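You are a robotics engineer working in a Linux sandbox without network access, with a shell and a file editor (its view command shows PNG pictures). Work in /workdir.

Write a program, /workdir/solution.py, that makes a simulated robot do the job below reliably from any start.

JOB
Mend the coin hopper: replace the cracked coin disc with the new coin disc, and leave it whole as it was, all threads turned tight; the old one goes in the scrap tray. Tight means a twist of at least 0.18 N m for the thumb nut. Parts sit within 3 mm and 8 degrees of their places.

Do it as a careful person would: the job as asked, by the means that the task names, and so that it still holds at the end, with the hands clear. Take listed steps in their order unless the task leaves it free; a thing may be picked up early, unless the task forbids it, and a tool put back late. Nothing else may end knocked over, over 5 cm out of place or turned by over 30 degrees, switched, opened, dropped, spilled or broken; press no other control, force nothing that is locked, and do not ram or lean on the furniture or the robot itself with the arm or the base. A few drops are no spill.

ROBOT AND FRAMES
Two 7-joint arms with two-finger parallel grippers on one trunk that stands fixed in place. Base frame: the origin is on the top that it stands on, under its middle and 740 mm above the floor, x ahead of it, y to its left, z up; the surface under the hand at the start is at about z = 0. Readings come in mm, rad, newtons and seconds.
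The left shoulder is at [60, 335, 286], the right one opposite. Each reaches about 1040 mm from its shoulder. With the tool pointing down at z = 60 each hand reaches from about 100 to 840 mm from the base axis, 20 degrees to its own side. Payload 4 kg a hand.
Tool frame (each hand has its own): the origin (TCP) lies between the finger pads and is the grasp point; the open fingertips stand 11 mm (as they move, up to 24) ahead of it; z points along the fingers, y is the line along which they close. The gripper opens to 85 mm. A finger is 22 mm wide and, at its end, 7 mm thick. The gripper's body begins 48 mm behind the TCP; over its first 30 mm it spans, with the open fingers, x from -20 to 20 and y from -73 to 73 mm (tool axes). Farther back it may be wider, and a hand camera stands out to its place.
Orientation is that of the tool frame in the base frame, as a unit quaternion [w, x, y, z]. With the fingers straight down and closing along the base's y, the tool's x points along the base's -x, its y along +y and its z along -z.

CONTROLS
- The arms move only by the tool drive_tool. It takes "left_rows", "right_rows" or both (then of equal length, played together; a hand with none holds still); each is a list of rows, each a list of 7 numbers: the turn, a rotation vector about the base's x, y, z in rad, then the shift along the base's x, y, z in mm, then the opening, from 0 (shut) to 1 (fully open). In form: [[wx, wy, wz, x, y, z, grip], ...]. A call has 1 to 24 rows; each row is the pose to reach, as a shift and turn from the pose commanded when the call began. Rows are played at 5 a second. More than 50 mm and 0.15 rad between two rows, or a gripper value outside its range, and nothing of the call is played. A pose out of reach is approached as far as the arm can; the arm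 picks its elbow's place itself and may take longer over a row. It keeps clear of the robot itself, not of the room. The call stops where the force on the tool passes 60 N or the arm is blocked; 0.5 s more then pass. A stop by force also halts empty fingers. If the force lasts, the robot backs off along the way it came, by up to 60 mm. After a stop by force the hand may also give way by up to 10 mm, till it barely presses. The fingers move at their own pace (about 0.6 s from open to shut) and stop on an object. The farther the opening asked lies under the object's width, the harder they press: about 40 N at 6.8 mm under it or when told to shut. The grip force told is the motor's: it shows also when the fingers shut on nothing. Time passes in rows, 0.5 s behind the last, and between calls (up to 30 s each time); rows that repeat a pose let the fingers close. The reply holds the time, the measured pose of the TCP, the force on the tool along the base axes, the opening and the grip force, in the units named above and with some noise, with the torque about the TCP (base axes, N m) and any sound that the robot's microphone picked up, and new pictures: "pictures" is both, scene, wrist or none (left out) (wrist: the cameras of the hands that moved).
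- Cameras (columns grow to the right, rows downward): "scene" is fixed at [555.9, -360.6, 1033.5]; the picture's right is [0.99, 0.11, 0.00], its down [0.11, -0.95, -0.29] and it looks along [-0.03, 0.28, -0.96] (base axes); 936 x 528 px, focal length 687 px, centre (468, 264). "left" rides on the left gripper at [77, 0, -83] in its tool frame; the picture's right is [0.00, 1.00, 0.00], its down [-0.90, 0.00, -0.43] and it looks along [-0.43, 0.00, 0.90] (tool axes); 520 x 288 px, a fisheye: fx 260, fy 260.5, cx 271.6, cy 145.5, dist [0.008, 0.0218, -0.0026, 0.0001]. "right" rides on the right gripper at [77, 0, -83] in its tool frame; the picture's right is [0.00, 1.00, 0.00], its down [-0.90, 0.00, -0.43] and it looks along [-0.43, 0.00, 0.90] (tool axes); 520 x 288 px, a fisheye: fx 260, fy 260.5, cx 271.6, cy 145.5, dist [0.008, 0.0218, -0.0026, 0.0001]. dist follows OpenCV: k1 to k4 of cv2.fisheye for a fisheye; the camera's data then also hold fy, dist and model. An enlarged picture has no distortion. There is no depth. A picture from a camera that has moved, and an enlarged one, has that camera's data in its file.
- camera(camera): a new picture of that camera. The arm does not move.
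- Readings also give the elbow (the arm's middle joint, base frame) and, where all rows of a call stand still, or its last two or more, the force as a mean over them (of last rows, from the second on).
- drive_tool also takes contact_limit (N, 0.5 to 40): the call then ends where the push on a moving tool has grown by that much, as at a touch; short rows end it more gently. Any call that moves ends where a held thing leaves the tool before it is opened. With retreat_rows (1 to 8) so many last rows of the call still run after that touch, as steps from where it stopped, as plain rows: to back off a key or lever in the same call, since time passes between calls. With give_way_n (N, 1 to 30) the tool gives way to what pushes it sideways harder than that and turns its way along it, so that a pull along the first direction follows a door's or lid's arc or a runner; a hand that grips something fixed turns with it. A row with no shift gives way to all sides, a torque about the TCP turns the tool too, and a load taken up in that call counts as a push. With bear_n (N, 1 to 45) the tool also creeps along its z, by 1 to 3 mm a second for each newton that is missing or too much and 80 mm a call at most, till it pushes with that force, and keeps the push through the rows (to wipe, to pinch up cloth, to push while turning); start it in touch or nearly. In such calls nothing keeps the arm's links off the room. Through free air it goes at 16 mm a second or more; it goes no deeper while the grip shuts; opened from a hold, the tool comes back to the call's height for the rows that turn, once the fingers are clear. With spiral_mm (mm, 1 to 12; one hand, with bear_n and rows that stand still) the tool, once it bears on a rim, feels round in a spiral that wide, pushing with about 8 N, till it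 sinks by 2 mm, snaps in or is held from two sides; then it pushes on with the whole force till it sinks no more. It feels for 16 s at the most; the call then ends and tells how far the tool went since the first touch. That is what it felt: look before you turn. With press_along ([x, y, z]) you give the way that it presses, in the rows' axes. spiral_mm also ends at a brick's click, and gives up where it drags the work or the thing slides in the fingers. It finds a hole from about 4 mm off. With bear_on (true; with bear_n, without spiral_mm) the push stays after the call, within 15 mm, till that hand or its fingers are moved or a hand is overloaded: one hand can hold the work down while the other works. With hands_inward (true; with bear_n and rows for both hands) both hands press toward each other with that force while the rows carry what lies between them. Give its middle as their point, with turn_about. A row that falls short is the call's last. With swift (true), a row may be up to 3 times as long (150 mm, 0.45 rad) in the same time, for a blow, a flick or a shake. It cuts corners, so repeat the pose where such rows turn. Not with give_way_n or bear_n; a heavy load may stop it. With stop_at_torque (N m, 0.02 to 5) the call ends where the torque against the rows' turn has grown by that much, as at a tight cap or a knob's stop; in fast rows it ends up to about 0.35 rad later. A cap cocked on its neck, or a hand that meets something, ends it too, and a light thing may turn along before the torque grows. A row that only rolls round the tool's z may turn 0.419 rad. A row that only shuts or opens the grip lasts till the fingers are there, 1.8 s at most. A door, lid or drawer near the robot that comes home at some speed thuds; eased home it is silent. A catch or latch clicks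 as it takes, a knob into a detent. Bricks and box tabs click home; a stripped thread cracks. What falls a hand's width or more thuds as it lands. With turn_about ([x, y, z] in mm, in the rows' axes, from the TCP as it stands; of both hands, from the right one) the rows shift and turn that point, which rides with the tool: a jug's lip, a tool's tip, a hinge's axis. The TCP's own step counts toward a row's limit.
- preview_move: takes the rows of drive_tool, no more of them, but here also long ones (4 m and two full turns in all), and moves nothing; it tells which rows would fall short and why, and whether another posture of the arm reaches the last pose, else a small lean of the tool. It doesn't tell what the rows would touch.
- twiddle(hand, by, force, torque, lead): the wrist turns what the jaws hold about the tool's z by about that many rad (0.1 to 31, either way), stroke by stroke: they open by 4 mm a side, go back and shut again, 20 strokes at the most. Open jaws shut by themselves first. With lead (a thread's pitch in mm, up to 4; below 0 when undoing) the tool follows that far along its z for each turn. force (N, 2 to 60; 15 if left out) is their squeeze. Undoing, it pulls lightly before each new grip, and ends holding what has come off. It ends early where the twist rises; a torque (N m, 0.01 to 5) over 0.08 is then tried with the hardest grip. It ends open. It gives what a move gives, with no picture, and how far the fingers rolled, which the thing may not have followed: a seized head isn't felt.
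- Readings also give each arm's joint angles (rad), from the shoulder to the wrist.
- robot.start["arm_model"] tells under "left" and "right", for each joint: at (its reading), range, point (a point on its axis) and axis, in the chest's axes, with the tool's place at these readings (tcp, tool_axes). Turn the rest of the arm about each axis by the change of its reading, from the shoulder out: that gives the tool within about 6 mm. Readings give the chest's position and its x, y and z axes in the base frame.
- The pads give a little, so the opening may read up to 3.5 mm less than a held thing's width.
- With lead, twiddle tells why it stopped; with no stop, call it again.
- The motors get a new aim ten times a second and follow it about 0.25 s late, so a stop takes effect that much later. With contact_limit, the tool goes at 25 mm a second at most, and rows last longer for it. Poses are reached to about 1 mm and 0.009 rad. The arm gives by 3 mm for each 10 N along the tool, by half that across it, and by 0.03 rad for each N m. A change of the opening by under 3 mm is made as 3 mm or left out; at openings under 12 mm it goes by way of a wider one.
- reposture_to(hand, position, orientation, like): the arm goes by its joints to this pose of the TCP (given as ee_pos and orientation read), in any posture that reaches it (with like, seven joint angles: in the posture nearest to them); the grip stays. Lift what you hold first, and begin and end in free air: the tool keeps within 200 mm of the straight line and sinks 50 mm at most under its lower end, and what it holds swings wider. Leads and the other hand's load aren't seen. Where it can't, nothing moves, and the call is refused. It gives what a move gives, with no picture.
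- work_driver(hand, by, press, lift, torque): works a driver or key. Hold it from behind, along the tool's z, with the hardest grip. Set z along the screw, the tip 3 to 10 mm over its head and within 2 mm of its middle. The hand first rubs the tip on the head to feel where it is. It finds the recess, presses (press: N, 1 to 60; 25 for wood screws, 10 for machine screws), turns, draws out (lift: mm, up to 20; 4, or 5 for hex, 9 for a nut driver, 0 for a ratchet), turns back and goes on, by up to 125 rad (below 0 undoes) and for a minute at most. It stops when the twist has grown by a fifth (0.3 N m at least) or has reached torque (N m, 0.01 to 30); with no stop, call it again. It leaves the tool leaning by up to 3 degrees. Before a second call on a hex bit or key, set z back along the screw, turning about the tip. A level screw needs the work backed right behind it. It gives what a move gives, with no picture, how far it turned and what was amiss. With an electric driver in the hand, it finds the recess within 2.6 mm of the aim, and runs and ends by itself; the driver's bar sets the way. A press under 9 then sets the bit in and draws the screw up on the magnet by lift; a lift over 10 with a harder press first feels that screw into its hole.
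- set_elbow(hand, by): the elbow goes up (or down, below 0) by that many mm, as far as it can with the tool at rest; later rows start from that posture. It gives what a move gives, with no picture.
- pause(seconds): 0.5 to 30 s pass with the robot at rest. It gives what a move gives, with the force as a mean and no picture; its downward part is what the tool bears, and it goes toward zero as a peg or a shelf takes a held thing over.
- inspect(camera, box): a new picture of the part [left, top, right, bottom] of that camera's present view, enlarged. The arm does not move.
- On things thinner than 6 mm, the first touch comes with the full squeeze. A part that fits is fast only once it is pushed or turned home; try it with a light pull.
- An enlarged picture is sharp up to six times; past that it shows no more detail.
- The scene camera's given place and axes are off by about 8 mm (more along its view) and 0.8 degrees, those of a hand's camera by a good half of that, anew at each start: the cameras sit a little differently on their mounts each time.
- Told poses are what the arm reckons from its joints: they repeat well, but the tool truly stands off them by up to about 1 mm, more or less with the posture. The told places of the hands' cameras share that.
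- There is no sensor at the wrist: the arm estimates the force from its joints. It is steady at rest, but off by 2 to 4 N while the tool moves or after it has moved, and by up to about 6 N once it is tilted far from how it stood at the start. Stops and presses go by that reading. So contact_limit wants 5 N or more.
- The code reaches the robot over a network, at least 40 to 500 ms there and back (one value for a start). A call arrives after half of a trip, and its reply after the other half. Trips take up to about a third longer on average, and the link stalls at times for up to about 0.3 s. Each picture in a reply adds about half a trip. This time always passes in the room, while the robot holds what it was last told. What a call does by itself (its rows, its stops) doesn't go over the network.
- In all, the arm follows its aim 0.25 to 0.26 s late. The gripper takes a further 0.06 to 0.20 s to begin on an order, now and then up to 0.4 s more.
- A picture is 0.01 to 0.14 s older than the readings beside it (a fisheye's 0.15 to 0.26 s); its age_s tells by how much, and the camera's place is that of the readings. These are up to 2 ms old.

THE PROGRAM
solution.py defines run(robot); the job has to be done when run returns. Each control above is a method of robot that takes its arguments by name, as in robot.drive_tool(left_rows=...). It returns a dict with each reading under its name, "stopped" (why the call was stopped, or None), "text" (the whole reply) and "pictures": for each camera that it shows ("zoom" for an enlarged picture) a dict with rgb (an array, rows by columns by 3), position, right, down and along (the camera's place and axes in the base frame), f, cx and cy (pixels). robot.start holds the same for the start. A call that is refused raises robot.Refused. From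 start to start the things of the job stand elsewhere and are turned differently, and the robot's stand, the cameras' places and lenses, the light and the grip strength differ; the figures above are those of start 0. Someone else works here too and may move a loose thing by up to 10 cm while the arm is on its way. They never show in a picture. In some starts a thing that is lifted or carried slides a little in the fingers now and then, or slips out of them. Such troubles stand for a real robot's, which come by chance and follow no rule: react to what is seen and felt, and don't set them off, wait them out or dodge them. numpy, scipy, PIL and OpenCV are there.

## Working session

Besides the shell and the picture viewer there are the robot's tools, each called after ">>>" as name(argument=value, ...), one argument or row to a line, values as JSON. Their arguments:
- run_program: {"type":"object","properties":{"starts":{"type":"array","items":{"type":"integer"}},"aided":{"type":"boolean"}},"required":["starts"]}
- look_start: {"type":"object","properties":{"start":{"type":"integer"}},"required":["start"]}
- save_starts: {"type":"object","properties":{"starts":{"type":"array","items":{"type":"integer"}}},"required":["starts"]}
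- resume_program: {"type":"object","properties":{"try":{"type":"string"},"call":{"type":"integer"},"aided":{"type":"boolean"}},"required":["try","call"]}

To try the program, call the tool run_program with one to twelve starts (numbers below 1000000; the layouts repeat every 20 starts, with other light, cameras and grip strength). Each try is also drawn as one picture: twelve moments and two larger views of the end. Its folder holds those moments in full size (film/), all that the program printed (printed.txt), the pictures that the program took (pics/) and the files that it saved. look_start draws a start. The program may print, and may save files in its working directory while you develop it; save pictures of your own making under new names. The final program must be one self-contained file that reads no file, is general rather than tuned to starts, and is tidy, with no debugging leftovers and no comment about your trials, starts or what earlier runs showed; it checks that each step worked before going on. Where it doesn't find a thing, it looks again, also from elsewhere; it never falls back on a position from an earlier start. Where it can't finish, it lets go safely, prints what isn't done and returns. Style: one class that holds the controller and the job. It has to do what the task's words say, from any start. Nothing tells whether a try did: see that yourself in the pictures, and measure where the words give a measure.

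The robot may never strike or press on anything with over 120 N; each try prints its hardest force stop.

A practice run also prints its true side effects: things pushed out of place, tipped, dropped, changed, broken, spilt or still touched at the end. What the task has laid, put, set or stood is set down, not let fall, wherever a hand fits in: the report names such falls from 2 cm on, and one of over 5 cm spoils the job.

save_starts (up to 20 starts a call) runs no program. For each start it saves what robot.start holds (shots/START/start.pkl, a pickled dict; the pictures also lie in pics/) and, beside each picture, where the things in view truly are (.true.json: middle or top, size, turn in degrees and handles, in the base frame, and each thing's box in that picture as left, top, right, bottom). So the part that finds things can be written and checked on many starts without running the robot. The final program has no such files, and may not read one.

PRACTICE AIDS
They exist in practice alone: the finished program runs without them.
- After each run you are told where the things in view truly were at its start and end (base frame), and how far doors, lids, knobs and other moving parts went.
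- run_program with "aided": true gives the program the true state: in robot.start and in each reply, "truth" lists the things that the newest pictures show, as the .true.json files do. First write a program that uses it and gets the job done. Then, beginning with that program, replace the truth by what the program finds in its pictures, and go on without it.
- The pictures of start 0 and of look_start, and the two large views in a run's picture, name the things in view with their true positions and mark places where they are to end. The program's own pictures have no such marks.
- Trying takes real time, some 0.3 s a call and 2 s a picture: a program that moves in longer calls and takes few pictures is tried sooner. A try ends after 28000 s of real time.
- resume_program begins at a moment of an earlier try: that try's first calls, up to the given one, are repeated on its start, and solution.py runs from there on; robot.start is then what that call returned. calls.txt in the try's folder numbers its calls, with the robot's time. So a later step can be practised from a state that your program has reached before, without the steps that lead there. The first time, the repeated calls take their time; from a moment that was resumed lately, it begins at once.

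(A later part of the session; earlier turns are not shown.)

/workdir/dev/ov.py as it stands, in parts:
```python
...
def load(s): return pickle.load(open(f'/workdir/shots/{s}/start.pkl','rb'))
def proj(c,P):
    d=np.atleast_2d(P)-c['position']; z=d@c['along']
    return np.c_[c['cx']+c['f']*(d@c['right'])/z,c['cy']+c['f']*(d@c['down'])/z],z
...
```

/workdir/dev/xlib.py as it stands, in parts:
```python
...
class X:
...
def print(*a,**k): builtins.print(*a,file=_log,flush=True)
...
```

```bash
cd /workdir && cut -c1-700 runs/013_start0/log.txt
```

```text
left t 3.0 [341.1 289.8 390.2] sw 2 [-0.2  -0.07 -0.31  1.65 -0.02  1.55  3.04] 
start t 3.8 [ 427.4 -170.8  249.9] sw 19 [-0.17  0.38 -0.79  1.7   0.29  1.18  2.44] 
goto t 8.9 [ 534.8 -262.9  120. ] sw -1 [ 0.17  0.6   0.04  1.67 -0.03  0.87  0.04] 
up t 9.8 [ 534.7 -263.1  120.5] sw -1 [ 0.16  0.6   0.04  1.67 -0.03  0.87  0.04] 
roll 1.0 t 11.1 [ 534.3 -264.   120.6] sw 27 [-0.29  0.72 -0.7   1.65  0.54  0.97  0.56] 
roll 0.8 t 12.3 [ 534.7 -263.5  120.6] sw 55 [-0.51  0.98 -1.24  1.65  0.98  1.25  1.02] 
roll 0.6 t 13.5 [ 534.3 -263.7  120.8] sw 71 [-0.55  1.16 -1.47  1.64  1.15  1.45  1.51] 
roll 0.4 t 14.5 [ 534.4 -263.5  120.3] sw 77 [-0.55  1.22 -1.55  1.64  1.22  1.52  1.87] 
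roll -2.8 t 17.4 [ 534.7 -263.   120.3] sw -13 [ 0.4   0.62  0.4   1.68 -0.29  0.9   0.27] 
roll -1.0 t 18.7 [ 534.4 -263.1  120.3] sw -45 [ 0.79  0.85  1.13  1.7  -0.84  1.16 -0.27] 
roll -0.8 t 20.0 [ 534.2 -263.1  119.9] sw -74 [ 0.88  1.16  1.58  1.7  -1.16  1.53 -0.84] 
roll -0.6 t 21.3 [ 534.3 -262.7  120.2] sw -82 [ 0.89  1.23  1.67  1.7  -1.22  1.62 -1.41] 
roll -0.4 t 22.3 [ 534.4 -263.3  119.9] sw -86 [ 0.88  1.29  1.74  1.7  -1.26  1.69 -1.79] 
roll 5.6 t 27.2 [ 534.8 -263.1  120.4] sw 54 [-0.5   0.97 -1.21  1.64  0.96  1.23  2.04] 
roll -5.6 t 33.0 [ 533.1 -263.4  120.5] sw -56 [ 0.84  0.95  1.31  1.7  -0.96  1.28 -1.97] 
roll 5.6 t 38.2 [ 534.2 -263.2  120.2] sw 54 [-0.5   0.97 -1.22  1.65  0.96  1.23  2.03] 
roll -2.8 t 41.5 [ 534.3 -263.5  119.8] sw -30 [ 0.65  0.72  0.82  1.69 -0.6   1.    0.54] 
up t 43.1 [ 534.5 -263.6  119.9] sw -15 [ 0.43  0.63  0.45  1.68 -0.32  0.9   0.3 ] 
roll 2.1 t 46.0 [ 533.4 -262.4  120.2] sw 49 [-0.48  0.92 -1.13  1.65  0.89  1.18  1.37] 
roll -4.2 t 49.8 [ 534.3 -261.4  121.1] sw -50 [ 0.82  0.89  1.21  1.7  -0.89  1.22 -1.33] 
roll 4.2 t 53.5 [ 534.9 -263.2  120. ] sw 51 [-0.48  0.94 -1.16  1.64  0.92  1.2   1.36] 
roll -4.2 t 58.1 [ 534.2 -263.7  120.1] sw -51 [ 0.82  0.91  1.23  1.7  -0.91  1.23 -1.31] 
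roll 4.2 t 62.0 [ 534.5 -264.1  120.3] sw 54 [-0.51  0.97 -1.22  1.65  0.96  1.23  1.33] 
roll -2.1 t 64.1 [ 534.6 -263.7  120.2] sw -10 [ 0.34  0.61  0.32  1.68 -0.24  0.89  0.22] 
goto t 65.8 [ 336.  -293.5  119.8] sw -5 [ 0.4   0.26  0.33  2.32 -0.15  0.58  0.19] 
up t 66.8 [ 336.  -293.5  119.8] sw -5 [ 0.4   0.26  0.33  2.32 -0.15  0.58  0.19] 
roll 1.0 t 68.1 [ 336.5 -293.9  120.2] sw 7 [-0.2   0.28 -0.39  2.3   0.2   0.58  0.81] 
roll 0.8 t 69.3 [ 337.  -293.3  119.8] sw 23 [-0.64  0.44 -0.98  2.28  0.58  0.69  1.18] 
roll 0.6 t 70.4 [ 336.5 -293.2  120.3] sw 32 [-0.75  0.55 -1.19  2.28  0.75  0.78  1.6 ] 
roll 0.4 t 71.3 [ 336.8 -293.3  119.7] sw 49 [-0.82  0.75 -1.43  2.28  0.94  0.99  1.76] 
roll -2.8 t 73.9 [ 336.4 -293.5  120.3] sw -10 [ 0.61  0.28  0.59  2.32 -0.27  0.61  0.34] 
roll -1.0 t 75.2 [ 336.3 -292.6  120.5] sw -34 [ 1.1   0.52  1.34  2.34 -0.73  0.82 -0.1 ] 
roll -0.8 t 76.5 [ 337.  -293.3  120.4] sw -53 [ 1.17  0.76  1.61  2.33 -0.9   1.06 -0.64] 
roll -0.6 t 77.6 [ 337.  -293.   120.1] sw -64 [ 1.15  0.91  1.73  2.33 -0.97  1.24 -1.12] 
roll -0.4 t 78.6 [ 336.3 -293.2  120. ] sw -83 [ 1.1   1.15  1.92  2.33 -1.03  1.51 -1.35] 
roll 5.6 t 83.2 [ 337.  -293.3  120.1] sw 48 [-0.82  0.75 -1.42  2.28  0.94  0.98  1.76] 
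roll -5.6 t 87.9 [ 336.8 -292.6  120.2] sw -42 [ 1.15  0.63  1.47  2.33 -0.81  0.92 -1.79] 
roll 5.6 t 92.6 [ 337.  -293.   120.1] sw 55 [-0.82  0.84 -1.51  2.28  1.    1.08  1.67] 
roll -2.8 t 95.2 [ 336.8 -292.6  120.5] sw -7 [ 0.52  0.27  0.47  2.32 -0.21  0.59  0.26] 
up t 96.2 [ 336.7 -292.8  120.6] sw -7 [ 0.52  0.27  0.47  2.32 -0.21  0.59  0.26] 
roll 2.1 t 98.4 [ 336.7 -293.4  120.1] sw 28 [-0.7   0.5  -1.1   2.28  0.68  0.74  1.37] 
roll -4.2 t 102.1 [ 337.  -292.8  120.4] sw -42 [ 1.15  0.62  1.47  2.33 -0.82  0.92 -1.07] 
roll 4.2 t 105.7 [ 337.3 -293.   119.9] sw 47 [-0.81  0.73 -1.41  2.28  0.93  0.97  1.07] 
roll -4.2 t 109.4 [ 336.6 -293.1  120.2] sw -15 [ 0.79  0.32  0.83  2.33 -0.4   0.64 -1.62] 
roll 4.2 t 113.4 [ 336.4 -293.   119.6] sw 47 [-0.81  0.74 -1.41  2.28  0.93  0.97  1.06] 
roll -2.1 t 115.4 [ 336.3 -292.9  119.8] sw -1 [ 0.21  0.26  0.1   2.31 -0.05  0.58  0.07] 
goto t 118.4 [ 752.  -231.1  119.2] sw -2 [ 0.16  1.16  0.09  0.48 -0.09  1.5   0.04] 
up t 119.4 [ 752.  -231.1  120.1] sw -2 [ 0.16  1.16  0.09  0.49 -0.09  1.5   0.04] 
roll 1.0 t 120.9 [ 752.  -230.9  120.3] sw 32 [ 0.04  1.2  -0.55  0.48  0.5   1.52  0.89] 
roll 0.8 t 122.5 [ 752.3 -231.3  120.4] sw 38 [ 0.02  1.22 -0.66  0.48  0.61  1.54  1.65] 
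roll 0.6 t 123.7 [ 752.1 -231.4  119.8] sw 43 [ 0.    1.23 -0.76  0.48  0.7   1.55  2.23] 
roll 0.4 t 125.5 [ 751.9 -230.7  119.9] sw 58 [-0.02  1.28 -1.01  0.46  0.94  1.61  2.59] 
roll -2.8 t 128.6 [ 752.2 -229.3  119.9] sw -42 [ 0.3   1.2   0.8   0.51 -0.73  1.57  0.21] 
roll -1.0 t 130.3 [ 751.7 -230.3  120.1] sw -48 [ 0.33  1.21  0.92  0.53 -0.84  1.58 -0.77] 
roll -0.8 t 131.7 [ 752.2 -230.2  119.9] sw -54 [ 0.34  1.23  1.02  0.51 -0.93  1.62 -1.56] 
roll -0.6 t 133.0 [ 752.3 -229.3  119.3] sw -59 [ 0.35  1.25  1.11  0.52 -1.02  1.64 -2.15] 
roll -0.4 t 134.0 [ 752.4 -229.7  119.4] sw -63 [ 0.36  1.26  1.17  0.52 -1.08  1.65 -2.53] 
roll 5.6 t 140.0 [ 752.3 -230.5  120. ] sw 52 [-0.01  1.25 -0.91  0.47  0.85  1.58  2.61] 
roll -5.6 t 146.1 [ 752.1 -230.5  120.1] sw -53 [ 0.34  1.23  1.    0.52 -0.92  1.61 -2.56] 
roll 5.6 t 152.2 [ 752.2 -230.4  120.3] sw 59 [-0.02  1.28 -1.03  0.46  0.97  1.61  2.59] 
roll -2.8 t 155.3 [ 752.4 -229.4  119.9] sw -41 [ 0.3   1.2   0.79  0.51 -0.72  1.57  0.21] 
up t 157.0 [ 752.5 -230.   119.9] sw -21 [ 0.23  1.17  0.43  0.5  -0.4   1.52  0.13] 
roll 2.1 t 159.5 [ 752.6 -230.1  120.2] sw 39 [ 0.01  1.22 -0.68  0.48  0.63  1.53  1.95] 
roll -4.2 t 164.2 [ 752.3 -229.7  119.4] sw -38 [ 0.3   1.19  0.75  0.51 -0.69  1.56 -1.91] 
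roll 4.2 t 168.9 [ 752.4 -230.7  119.8] sw 35 [ 0.03  1.21 -0.6   0.47  0.56  1.53  1.97] 
roll -4.2 t 173.6 [ 752.6 -230.2  120.1] sw -40 [ 0.3   1.2   0.79  0.51 -0.72  1.57 -1.9 ] 
roll 4.2 t 178.3 [ 752.1 -229.8  119.7] sw 42 [ 0.01  1.23 -0.74  0.47  0.69  1.55  1.93] 
roll -2.1 t 180.9 [ 752.4 -229.7  119.6] sw -33 [ 0.28  1.19  0.66  0.51 -0.6   1.55  0.17] 
goto rho 0.0 t 183.0 [ 498.3 -250.   150.6] sw -22 [ 0.67  0.57  0.73  1.77 -0.45  0.97  0.44] 
up t 184.6 [ 499.9 -250.   150.5] sw -11 [ 0.45  0.51  0.39  1.75 -0.24  0.92  0.24] 
 a t 187.2 [400.8 -21.2 150.3] sw -5 [ 0.86  0.52  0.19  1.71 -0.12  0.92  0.11] 
 dn t 188.0 [400.4 -21.  129.6] sw -5 [ 0.86  0.55  0.18  1.73 -0.12  0.87  0.12] 
 up t 189.8 [399.8 -21.  189.1] sw -5 [ 0.89  0.47  0.22  1.65 -0.11  1.03  0.11] 
 b t 192.5 [ 350.2 -379.7  150.7] sw -8 [ 0.32  0.23  0.59  2.23 -0.2   0.73  0.26] 
 c t 195.7 [ 700.8 -200.5  151.3] sw -17 [ 0.33  0.97  0.37  0.83 -0.31  1.38  0.15] 
goto rho 1.5 t 199.3 [ 499.7 -249.6  148.2] sw 0 [ 0.19  0.5   0.02  1.75 -0.01  0.89  1.53] 
up t 200.2 [ 499.8 -249.5  148.4] sw 0 [ 0.19  0.5   0.02  1.75 -0.01  0.89  1.53] 
 a t 202.2 [400.1 -19.6 150. ] sw 5 [ 0.65  0.53 -0.13  1.7   0.08  0.92  1.43] 
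 dn t 203.0 [399.2 -19.9 129.8] sw 5 [ 0.65  0.56 -0.13  1.72  0.09  0.86  1.42] 
 up t 204.1 [400.1 -19.6 190.9] sw 5 [ 0.64  0.47 -0.15  1.64  0.08  1.03  1.44] 
 b t 206.7 [ 349.8 -380.9  149.9] sw -3 [ 0.01  0.21  0.23  2.22 -0.08  0.72  1.62] 
 c t 209.9 [ 699.7 -200.1  150.5] sw -3 [ 0.23  0.96  0.09  0.82 -0.08  1.36  1.54] 
goto rho 2.5 t 212.3 [ 499.7 -249.9  149.2] sw 6 [ 0.05  0.51 -0.18  1.75  0.11  0.89  2.42] 
up t 213.2 [ 499.8 -249.9  149.3] sw 6 [ 0.05  0.51 -0.17  1.74  0.11  0.9   2.42] 
 a t 215.1 [399.6 -19.  149.9] sw 12 [ 0.52  0.55 -0.33  1.69  0.22  0.93  2.31] 
 dn t 215.9 [400.  -20.  130.4] sw 12 [ 0.52  0.58 -0.33  1.72  0.23  0.88  2.3 ] 
 up t 217.7 [400.1 -18.9 189. ] sw 12 [ 0.49  0.5  -0.36  1.63  0.2   1.04  2.33] 
 b t 221.0 [ 349.8 -380.   151.1] sw 1 [-0.2   0.21 -0.03  2.21  0.01  0.72  2.52] 
 c t 224.3 [ 700.7 -200.7  150.6] sw 6 [ 0.17  0.97 -0.09  0.81  0.08  1.36  2.47] 
goto rho -2.5 t 233.6 [ 499.2 -249.8  149.1] sw -41 [ 0.88  0.74  1.16  1.78 -0.74  1.14 -1.79] 
up t 235.7 [ 499.7 -250.1  149. ] sw -16 [ 0.55  0.54  0.55  1.76 -0.34  0.94 -2.17] 
 a t 238.3 [400.2 -20.3 151.3] sw -10 [ 0.98  0.53  0.36  1.71 -0.22  0.94 -2.28] 
 dn t 239.9 [400.3 -19.3 130.1] sw -10 [ 0.97  0.56  0.35  1.73 -0.24  0.89 -2.27] 
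 up t 241.0 [399.7 -19.9 190.7] sw -10 [ 1.    0.48  0.38  1.65 -0.2   1.05 -2.31] 
 b t 243.4 [ 349.5 -380.1  149.4] sw -11 [ 0.45  0.25  0.75  2.24 -0.25  0.74 -2.19] 
 c t 246.3 [ 700.9 -199.1  150. ] sw -24 [ 0.38  0.99  0.51  0.82 -0.43  1.41 -2.29] 
{'stopped': None, 'text': 'every row is in reach', 'every row is in reach': '', 'truth': [{'name': 'coin disc', 'centre': [713.0, -104.0, 10.0], 'size': [83.0, 83.0, 19.0], 'yaw': 101.0, 'tilt': 0, 'foot_top_z': [0.0, 19.0]}, {'name': 'stirrer', 'centre': [500.0, -20.0, 72.0], 'size': [62.0, 24.0, 14.0], 'yaw': 0.0, 'tilt': 0, 'foot_top_z': [65.0, 79.0]}, {'name': 'hopper bowl', 'centre': [500.0, -20.0, 81.0], 'size': [204.0, 101.0, 54.0], 'yaw': 0.0, 'tilt': 0, 'foot_top_z': [54.0, 108.0]}, {'name': 'spindle cap', 'centre': [500.0, -20.0, 89.0], 'size': [22.0, 22.0, 19.0], 'yaw': 0.0, 'tilt': 0, 'foot_top_z': [80.0, 99.0]}, {'name': 'thumb nut', 'centre': [412.0, -20.0, 67.0], 'size': [28.0
{'stopped': None, 'text': 'right hand would fall short: row 1 (row 1: joint 6, 7 at its end (1 is at the shoulder); short by 130.0 mm and 0.0 rad; no clear posture reaches the last pose from here; it does with the tool turned by [0.524, 0.035, 0.0] rad about the base axes)', 'right hand would fall short': 'row 1 (row 1: joint 6, 7 at its end (1 is at the shoulder); short by 130.0 mm and 0.0 rad; no clear posture reaches the last pose from here; it does with the tool turned by [0.524, 0.035, 0.0] rad about the base axes)', 'truth': [{'name': 'coin disc', 'centre': [713.0, -104.0, 10.0], 'size': [83.0, 83.0, 19.0], 'yaw': 101.0, 'tilt': 0, 'foot_top_z': [0.0, 19.0]}, {'name': 'stirrer', 'centr
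{'stopped': None, 'text': 'every row is in reach', 'every row is in reach': '', 'truth': [{'name': 'coin disc', 'centre': [713.0, -104.0, 10.0], 'size': [83.0, 83.0, 19.0], 'yaw': 101.0, 'tilt': 0, 'foot_top_z': [0.0, 19.0]}, {'name': 'stirrer', 'centre': [500.0, -20.0, 72.0], 'size': [62.0, 24.0, 14.0], 'yaw': 0.0, 'tilt': 0, 'foot_top_z': [65.0, 79.0]}, {'name': 'hopper bowl', 'centre': [500.0, -20.0, 81.0], 'size': [204.0, 101.0, 54.0], 'yaw': 0.0, 'tilt': 0, 'foot_top_z': [54.0, 108.0]}, {'name': 'spindle cap', 'centre': [500.0, -20.0, 89.0], 'size': [22.0, 22.0, 19.0], 'yaw': 0.0, 'tilt': 0, 'foot_top_z': [80.0, 99.0]}, {'name': 'thumb nut', 'centre': [412.0, -20.0, 67.0], 'size': [28.0
```

```bash
mkdir -p /workdir/src && cd /workdir
cat > src/10_geometry.py <<'E'


# ---------------------------------------------------------------- geometry

def frame(position=(0, 0, 0), yaw=0.0):
    """A 4x4 pose, turned about z."""
    return motion([*position, 0, 0, yaw])


def motion(step):
    """A 4x4 pose from a shift and a rotation vector."""
    pose = np.eye(4)
    pose[:3, 3] = step[:3]
    pose[:3, :3] = Rotation.from_rotvec(step[3:]).as_matrix()
    return pose


def carry(pose, points):
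    return np.asarray(points, float) @ pose[:3, :3].T + pose[:3, 3]


def shifted(pose, shift):
    return frame(shift) @ pose


def raised(pose, height):
    return shifted(pose, (0, 0, height))


def turn_between(start, end):
    return Rotation.from_matrix(end[:3, :3] @ start[:3, :3].T).as_rotvec()


def yaw_of(pose):
    return math.atan2(pose[1, 0] - pose[0, 1], pose[0, 0] + pose[1, 1])


def lean_of(pose):
    return math.acos(np.clip(pose[2, 2], -1, 1))


def wrap(angle, period=TURN):
    return (angle + period / 2) % period - period / 2


def unit(vectors):
    return vectors / (norm(vectors, axis=-1, keepdims=True) + 1e-9)


def grid(reach, step):
    """Level offsets on a square grid, up to a radius."""
    line = np.arange(-(reach // step), reach // step + 1) * step
    points = np.stack(np.meshgrid(line, line, [0.0]), -1).reshape(-1, 3)
    return points[norm(points, axis=1) <= reach + step / 2]


def block(pose, low, high, round_by=0.0):
    """A box with rounded edges; with no width it is a rod or a ball."""
    low, high = np.array(low, float), np.array(high, float)
    return Record(inverse=inv(pose @ frame((low + high) / 2)), half=(high - low) / 2,
                  radius=round_by, drum=False)


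def drum(pose, radius, low, high):
    """A cylinder along the z of a pose."""
    return Record(inverse=inv(raised_along(pose, (low + high) / 2)),
                  half=np.array([radius, (high - low) / 2]), radius=0.0, drum=True)


def raised_along(pose, height):
    return pose @ frame((0, 0, height))


def rod(start, end, radius):
    along = np.subtract(end, start)
    swing = unit(np.cross(UP, along)) * math.acos(unit(along)[2])
    return block(motion([*start, *swing]), (0, 0, 0), (0, 0, norm(along)), radius)


def distance(solids, points):
    """Signed distance from points to the nearest of the solids."""
    least = np.full(points.shape[:-1], 1e3)
    for solid in solids:
        local = np.abs(carry(solid.inverse, points))
        if solid.drum:
            local = np.stack([np.hypot(local[..., 0], local[..., 1]), local[..., 2]], -1)
        over = local - solid.half
        away = norm(np.maximum(over, 0), axis=-1) + np.minimum(over.max(-1), 0)
        least = np.minimum(least, away - solid.radius)
    return least
E
cat > src/30_vision.py <<'E'


# ---------------------------------------------------------------- pictures

def make_view(picture, correction=np.eye(4)):
    """A picture with its camera; the correction is the camera's true pose in the told one."""
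    told = np.eye(4)
    told[:3, :3] = Rotation.from_matrix(
        np.column_stack([picture[axis] for axis in ("right", "down", "along")])).as_matrix()
    told[:3, 3] = picture["position"]
    return Record(rgb=cv2.GaussianBlur(np.float32(picture["rgb"]), (0, 0), 0.7), told=told,
                  pose=told @ correction, dist=picture.get("dist"), hidden=[],
                  focal=np.array([picture["f"], picture.get("fy", picture["f"])]),
                  centre=np.array([picture["cx"], picture["cy"]]) - 0.5)


def project(view, points, camera=None):
    local = carry(inv(view.pose if camera is None else camera), points)
    if view.dist is None:
        flat = local[..., :2] / np.maximum(local[..., 2:], 1e-3)
    else:
        angle = np.arctan2(norm(local[..., :2], axis=-1, keepdims=True), local[..., 2:])
        flat = unit(local[..., :2]) * angle * np.polyval([*view.dist[::-1], 1], angle ** 2)
    return flat * view.focal + view.centre


def inside(view, pixels, margin=2):
    size = np.array(view.rgb.shape[1::-1])
    return ((pixels >= margin) & (pixels <= size - 1 - margin)).all(-1)


def sample(image, pixels):
    """Interpolated values at an array (rows, columns, 2) of pixels; zero outside the image."""
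    return cv2.remap(image, np.float32(np.clip(pixels, -9, 9999)), None, cv2.INTER_LINEAR)


def pixels_per_mm(view, point):
    return view.focal[0] / norm(point - view.pose[:3, 3])


def visible_edges(view, shape, pose):
    """The rows of a shape's edges that face the camera and that nothing covers."""
    points = carry(pose, shape.edges[:, :3])
    towards = unit(view.pose[:3, 3] - points)
    facing = ((shape.edges[:, 6:] @ pose[:3, :3].T) * towards).sum(1) >= 0
    rays = points[:, None] + towards[:, None] * np.geomspace(1.5, 110, 40)[:, None]
    clear = (distance(shape.solids, carry(inv(pose), rays)).min(1) > -0.2) \
        & (distance(view.hidden, rays).min(1) > 0.5)
    return shape.edges[facing & clear]


def edge_normals(view, edges, pose):
    """Where edges fall in the picture, and the directions across them there."""
    pixels = project(view, carry(pose, edges[:, :3]))
    along = unit(project(view, carry(pose, edges[:, :3] + 0.2 * edges[:, 3:6])) - pixels)
    return pixels, np.column_stack([-along[:, 1], along[:, 0]])


def edge_field(view, blur):
    """Edge directions as complex numbers of the doubled angle, alike for weak and strong edges."""
    rgb = cv2.GaussianBlur(view.rgb, (0, 0), max(0.4, blur / 3))
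    slope = (cv2.Sobel(rgb, -1, 1, 0) + 1j * cv2.Sobel(rgb, -1, 0, 1)) / 8
    power = (np.abs(slope) ** 2).sum(2)
    field = (slope ** 2).sum(2) / (power + 4 * np.median(power) + 6)
    return cv2.GaussianBlur(np.float32(np.dstack([field.real, field.imag])), (0, 0), blur)


def search(view, shape, poses, offsets, step, count=3):
    """The poses, each tried at all offsets, at which a shape's edges lie best on the picture's."""
    centre = poses[0][:3, 3] + offsets.mean(0)
    field = edge_field(view, max(0.7, 0.45 * step * pixels_per_mm(view, centre)))
    scores = np.zeros((len(poses), len(offsets)))
    for row, pose in zip(scores, poses):
        middle = shifted(pose, offsets.mean(0))
        edges = visible_edges(view, shape, middle)
        edges = edges[::len(edges) // 130 + 1]
        if len(edges) < 10:
            continue
        doubled = (edge_normals(view, edges, middle)[1] @ [1, 1j]) ** 2
        for first in range(0, len(offsets), 4000):
            points = carry(pose, edges[:, :3]) + offsets[first:first + 4000, None]
            values = sample(field, project(view, points))
            row[first:first + 4000] = (values[..., 0] @ doubled.real
                                       + values[..., 1] @ doubled.imag) / len(edges)
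    best = []
    for _ in range(count):
        which, where = np.unravel_index(scores.argmax(), scores.shape)
        best.append(shifted(poses[which], offsets[where]))
        scores[:, norm(offsets - offsets[where], axis=1) < 1.6 * step] = -1
    return best


def find_edges(view, pixels, normals, reach):
    """How far along its normal the nearest clear edge lies from each pixel, and its strength."""
    steps = np.arange(-math.ceil(reach) - 2, math.ceil(reach) + 2.1, 0.5)
    line = pixels[:, None] + normals[:, None] * steps[:, None]
    aside = 1.5 * (normals @ [[0, 1], [-1, 0]])[:, None]
    left, middle, right = (sample(view.rgb, line + k * aside) for k in (-1, 0, 1))
    colour = (left + middle + right) / 3
    slope = norm(colour[:, 2:] - colour[:, :-2], axis=2)
    slope = np.maximum(slope - 0.25 * norm(left - right, axis=2)[:, 1:-1], 0)
    before, here, after = slope[:, :-2], slope[:, 1:-1], slope[:, 2:]
    steps = steps[2:-2]
    merit = np.sqrt(here) * ((here >= before) & (here > after)) * np.exp(-(steps / reach) ** 2)
    index = np.arange(len(pixels)), merit.argmax(1)
    bend = before[index] - 2 * here[index] + after[index]
    fine = np.clip(0.25 * (before[index] - after[index]) / np.minimum(bend, -1e-6), -0.5, 0.5)
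    return steps[index[1]] + fine, here[index] * (merit[index] > 0)


def fit(view, shape, pose, freedom, reach=2.5):
    """Pull a shape onto the picture's edges.

    freedom gives the spread allowed in each of the six ways that the shape may shift and turn.
    The result holds the pose and the share of the edges in view that the picture bears out.
    """
    freedom = np.array(freedom, float)
    scale = pixels_per_mm(view, pose[:3, 3])
    state = np.zeros(6)

    def posed(values):
        return pose @ motion(values * freedom)

    for width in reach * np.array([1, 1, 0.6, 0.4, 0.25, 0.15, 0.1, 0.1]):
        width = max(2.0, width * scale)
        edges = visible_edges(view, shape, posed(state))
        pixels, normals = edge_normals(view, edges, posed(state))
        shown = inside(view, pixels, width + 3)
        if shown.sum() < 15:
            return Record(pose=pose, share=0.0, shown=0.0)
        edges, pixels, normals = edges[shown], pixels[shown], normals[shown]
        gap, strength = find_edges(view, pixels, normals, width)
        slopes = np.column_stack([
            ((project(view, carry(posed(state + nudge), edges[:, :3])) - pixels) * normals).sum(1)
            for nudge in np.eye(6) * 1e-3]) * 1e3
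        change = np.zeros(6)
        for spread in (0.7, 0.4, 0.3):
            miss = (gap - slopes @ change) / (spread * width)
            weight = strength ** 2 / (strength ** 2 + 25) / (1 + miss ** 2) ** 2 / width ** 2
            change = np.linalg.solve(slopes.T @ (slopes * weight[:, None]) + np.eye(6),
                                     slopes.T @ (gap * weight) - state)
        state += change
    good = (np.abs(gap - slopes @ change) < max(0.8, 0.2 * scale)) & (strength > 2.0)
    return Record(pose=posed(state), share=good.mean(), shown=len(edges) / len(shape.edges),
                  points=edges[good, :3], normals=normals[good],
                  pixels=(pixels + normals * gap[:, None])[good])
E
cat > src/00_head.py <<'E'
"""Mend the coin hopper: replace its cracked coin disc and put it together again."""
import itertools
import math
from types import SimpleNamespace as Record

import cv2
import numpy as np
from numpy.linalg import inv, norm
from scipy.optimize import least_squares
from scipy.spatial.transform import Rotation

TURN = 2 * math.pi
UP = np.array([0.0, 0.0, 1.0])
E
cat > src/20_shapes.py <<'E'


# ---------------------------------------------------------------- shapes
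# An edge is a row: a point, its tangent, and the way that its wall faces if it is the foot of
# a wall, which shows from that side only. A part's origin is the middle of its underside.

def ring(radius, height, centre=(0, 0), wall=0, spacing=1.5):
    angles = np.linspace(0, TURN, max(24, int(TURN * radius / spacing)), endpoint=False)
    out = np.column_stack([np.cos(angles), np.sin(angles), 0 * angles])
    return np.hstack([out * radius + [*centre, height], np.cross(UP, out), out * wall])


def line(start, end, wall=0, spacing=1.5):
    along = np.subtract(end, start)
    count = max(3, int(norm(along) / spacing))
    points = start + along * (np.arange(count)[:, None] + 1) / (count + 1)
    rest = np.r_[unit(along), np.cross(unit(along), UP) * wall]
    return np.hstack([points, np.tile(rest, (count, 1))])


def square(half, height, part=1.0, **style):
    side = line((half, -half * part, height), (half, half * part, height), **style)
    return repeated(side, 4)


def repeated(edges, times):
    """Edges copied round the z axis."""
    turns = [frame(yaw=TURN * k / times)[:3, :3] for k in range(times)]
    return np.vstack([(edges.reshape(-1, 3) @ turn.T).reshape(-1, 9) for turn in turns])


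def moved(edges, shift):
    return edges + np.r_[shift, np.zeros(6)]
E
cat > dev/dl.py <<'E'
import glob,json,pickle,sys,time,os
for f in sorted(glob.glob('/workdir/src/[0-8]*.py')): exec(compile(open(f).read(),f,'exec'))
np.set_printoptions(precision=2,suppress=True,linewidth=200)
def loadpic(f):
    d=json.load(open(f[:-4]+'.json')); d['rgb']=cv2.imread(f)[...,::-1].copy(); return d
def draw(view,shape,pose,res=None,img=None,k=2):
    if img is None: img=cv2.resize(np.uint8(np.clip(view.rgb[...,::-1],0,255)),None,fx=k,fy=k,interpolation=cv2.INTER_CUBIC)
    e=visible_edges(view,shape,pose)
    for u in project(view,carry(pose,e[:,:3])):
        if abs(u).max()<5000: cv2.circle(img,tuple(np.round(((u+.5)*k-.5)*16).astype(int)),20,(255,0,255),-1,cv2.LINE_AA,4)
    if res is not None and res.share>0:
        for u in project(view,carry(pose,res.points)): cv2.circle(img,tuple(np.round(((u+.5)*k-.5)*16).astype(int)),20,(0,200,0),-1,cv2.LINE_AA,4)
    return img
def mont(ims,cols,H=None,out='/workdir/v.png'):
    if H: ims=[cv2.resize(i,None,fx=H/i.shape[0],fy=H/i.shape[0],interpolation=cv2.INTER_AREA) for i in ims]
    H=max(i.shape[0] for i in ims); W=max(i.shape[1] for i in ims)
    o=np.zeros(((len(ims)+cols-1)//cols*H,cols*W,3),np.uint8)
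    for k,i in enumerate(ims): o[k//cols*H:k//cols*H+i.shape[0],k%cols*W:k%cols*W+i.shape[1]]=i
    cv2.imwrite(out,o)
def truth0(s): return json.load(open(f'/workdir/shots/{s%20}/pics/000_scene.true.json'))['things']
def tget(s,n): return [t for t in truth0(s) if t['name']==n]
E
cat > dev/t1.py <<'E'
exec(open('/workdir/dev/dl.py').read())
I=np.eye(4)
def hopper(d):
    rn,rh,zn,ro,ri,zr,rc,zc=d
    nut=np.vstack([ring(rn,zn),ring(rh,zn)])
    return Record(edges=np.vstack([moved(nut,(88,0,0)),moved(nut,(-88,0,0)),ring(ro,zr,spacing=3),ring(ri,zr,spacing=3)]),solids=[drum(I,45,60,107)])
d0=[13,3.3,75,50.5,46.5,108,11,96]
ims=[]
for s in (20,25):
  H=np.array(tget(s,'hopper bowl')[0]['centre']); H[2]=0
  for n in ('007','013','019','025'):
    v=make_view(loadpic(f'/workdir/runs/012_start{s}/pics/{n}_zoom.png'))
    sh=hopper(d0); t=time.time()
    c=search(v,sh,[frame(H+[5,-7,z],y) for y in (-.04,0,.04) for z in (-6,0,6)],grid(30,2),2)
    t1=time.time()
    rs=[fit(v,sh,p,[5,5,5,.02,.02,.05]) for p in c]
    r=max(rs,key=lambda r:r.share)
    print(s,n,[round(x.share,2) for x in rs],r.pose[:3,3]-H,np.degrees(Rotation.from_matrix(r.pose[:3,:3]).as_rotvec()),round(t1-t,2),round(time.time()-t1,2))
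    ims.append(draw(v,sh,r.pose,r))
mont(ims[:4],2,900)
E
python3 dev/t1.py
```

```text
20 007 [np.float64(0.88), np.float64(0.41), np.float64(0.45)] [-2.07  2.92  5.92] [0.01 0.2  0.23] 0.08 0.06
20 013 [np.float64(0.85), np.float64(0.43), np.float64(0.44)] [2.67 2.28 5.72] [-0.2  -0.25  0.2 ] 0.07 0.07
20 019 [np.float64(0.91), np.float64(0.46), np.float64(0.45)] [ 3.03 -3.05  5.95] [-0.32 -0.18  0.25] 0.08 0.07
20 025 [np.float64(0.89), np.float64(0.45), np.float64(0.43)] [-2.3 -1.9  5.6] [0.24 0.31 0.24] 0.08 0.07
25 007 [np.float64(0.88), np.float64(0.88), np.float64(0.42)] [-2.78 -2.88 -1.  ] [-0.48  0.31  0.32] 0.08 0.07
25 013 [np.float64(0.85), np.float64(0.44), np.float64(0.42)] [-1.51  2.   -1.61] [-0.13  0.35  0.26] 0.08 0.07
25 019 [np.float64(0.85), np.float64(0.85), np.float64(0.41)] [ 3.82  0.9  -1.37] [-0.02 -0.2   0.38] 0.08 0.07
25 025 [np.float64(0.89), np.float64(0.47), np.float64(0.41)] [ 2.28 -2.57 -0.93] [ 0.04 -0.29  0.36] 0.08 0.07
```

View /workdir/v.png

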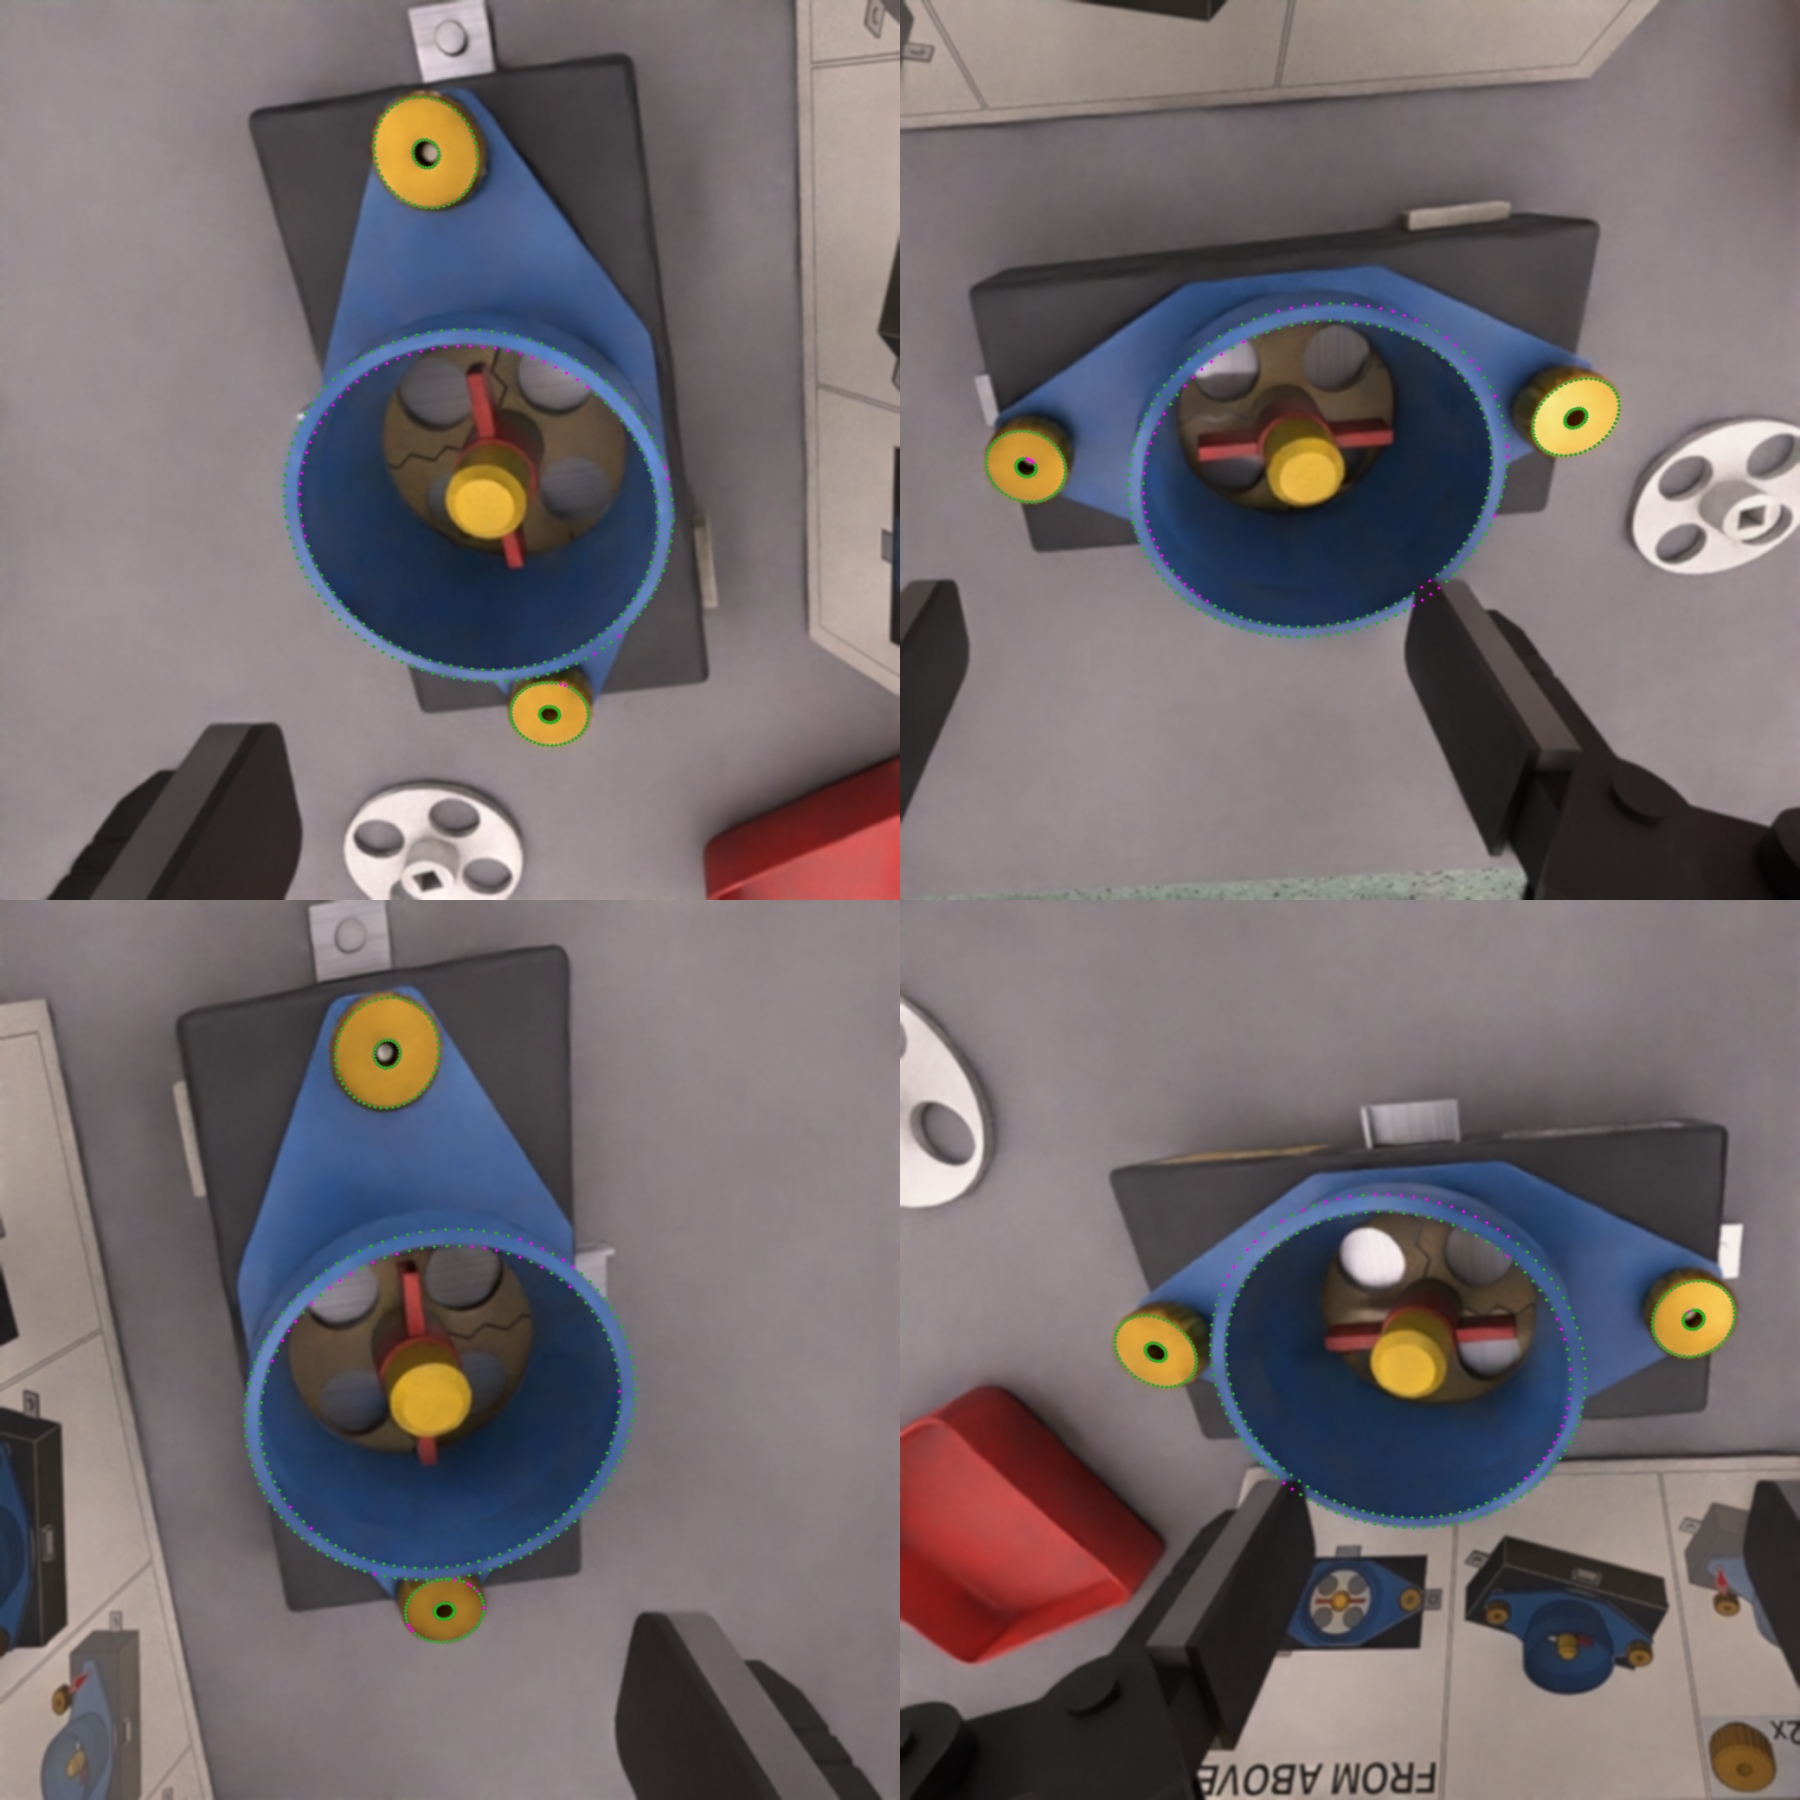

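```bash
cd /workdir && cat > dev/dims.py <<'E'
exec(open('/workdir/dev/dl.py').read())
I=np.eye(4)
def bundle(fn,d,items,free,iters=5,reach=1.5):
    """items: list of [view,pose,freedom]; d dict; free: names"""
    d=dict(d)
    for it in range(iters):
        sh=fn(**d); n=len(free); A=np.eye(n)*1e-1; b=np.zeros(n); shares=[]; rms=[]
        ders=[]
        for k in free:
            e=fn(**{**d,k:d[k]+1e-4}).edges; ders.append((e[:,:3]-sh.edges[:,:3])/1e-4)
        for item in items:
            v,p,fr=item
            r=fit(v,sh,p,fr,reach=reach if it==0 else 0.8); item[1]=p=r.pose; shares.append(r.share)
            e=visible_edges(v,sh,p); px,nr=edge_normals(v,e,p); ok=inside(v,px,8); e,px,nr=e[ok],px[ok],nr[ok]
            idx=[np.argmin(np.abs(sh.edges-x).sum(1)) for x in e]
            sc=pixels_per_mm(v,p[:3,3]); w_=max(2,(reach if it<2 else .5)*sc)
            gap,st=find_edges(v,px,nr,w_)
            w=st**2/(st**2+25)/(1+(gap/(.5*w_))**2)**2
            Jp=np.column_stack([((project(v,carry(p@motion(x*np.array(fr)*1e-3),e[:,:3]))-px)*nr).sum(1)*1e3 for x in np.eye(6)])
            Jd=np.column_stack([((project(v,carry(p,e[:,:3]+1e-3*D[idx]))-px)*nr).sum(1)*1e3 for D in ders])
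            Hp=np.linalg.inv(Jp.T@(Jp*w[:,None])+np.eye(6)*1e-1); X=Jd.T@(Jp*w[:,None])
            A+=Jd.T@(Jd*w[:,None])-X@Hp@X.T; b+=Jd.T@(gap*w)-X@Hp@(Jp.T@(gap*w)); rms.append(np.sqrt((w*gap**2).sum()/w.sum()))
        s=np.linalg.solve(A,b)
        for k,x in zip(free,s): d[k]+=x
    print('share',np.round(shares,2),'rms',np.mean(rms).round(2)); print({k:(round(float(d[k]),2),round(float(e),2)) for k,e in zip(free,np.sqrt(np.diag(np.linalg.inv(A))))})
    return d
def mirrored(e): return np.vstack([e,e*[1,-1,1,1,-1,1,1,-1,1]])
E
cat > dev/t2.py <<'E'
exec(open('/workdir/dev/dims.py').read())
def hopper(rn,rh,zn,ro,ri,zr,rc,zc,rt,zt,fy0,fy1,fy,zf,bx,by,zb):
    nut=np.vstack([ring(rn,zn),ring(rh,zn)])
    fl=repeated(mirrored(np.vstack([line((34,fy0,zf),(96,fy1,zf),spacing=3.1)])),2)
    fl2=repeated(line((-22,fy,zf),(22,fy,zf),spacing=3.1),2)
    base=repeated(np.vstack([line((-98,by,zb),(98,by,zb),spacing=5),line((bx,-48,zb),(bx,48,zb),spacing=5)]),2)
    return Record(edges=np.vstack([moved(nut,(88,0,0)),moved(nut,(-88,0,0)),ring(ro,zr,spacing=3),ring(ri,zr,spacing=3),ring(rc,zc),ring(rt,zt),fl,fl2]),
       solids=[drum(frame((x,0,0)),13,58,74) for x in (88,-88)]+[block(frame(yaw=a),(46,-9,60),(49,9,107)) for a in np.arange(18)*TURN/18])
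d=dict(rn=13,rh=3.3,zn=75,ro=50.5,ri=46.5,zr=108,rc=11,zc=96,rt=8,zt=99,fy0=46,fy1=13,fy=50,zf=58,bx=106,by=56,zb=46)
items=[]
for s in (20,21,22,24,25,30,31,32,34,36,37):
  H=np.array(tget(s,'hopper bowl')[0]['centre']); H[2]=0
  for n in ('007','013','019','025'):
    v=make_view(loadpic(f'/workdir/runs/012_start{s}/pics/{n}_zoom.png'))
    sh=hopper(**d)
    c=search(v,sh,[frame(H+[0,0,z]) for z in (-6,0,6)],grid(20,2),2)
    r=max([fit(v,sh,p,[5,5,5,.02,.02,.05]) for p in c],key=lambda r:r.share)
    items.append([v,r.pose,[5,5,5,.02,.02,.05]])
d=bundle(hopper,d,items,['rn','rh','ro','ri','zr','rc','zc','rt','zt','fy0','fy1','fy','zf'],iters=7)
sh=hopper(**d)
mont([draw(v,sh,p,fit(v,sh,p,f,.5)) for v,p,f in items[4:8]],2,800)
pickle.dump([p for v,p,f in items],open('/workdir/dev/hop_poses.pkl','wb'))
E
python3 dev/t2.py
```

```text
Traceback (most recent call last):
  File "/workdir/dev/t2.py", line 14, in <module>
    v=make_view(loadpic(f'/workdir/runs/012_start{s}/pics/{n}_zoom.png'))
                ~~~~~~~^^^^^^^^^^^^^^^^^^^^^^^^^^^^^^^^^^^^^^^^^^^^^^^^^
  File "<string>", line 5, in loadpic
FileNotFoundError: [Errno 2] No such file or directory: '/workdir/runs/012_start24/pics/007_zoom.json'
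```

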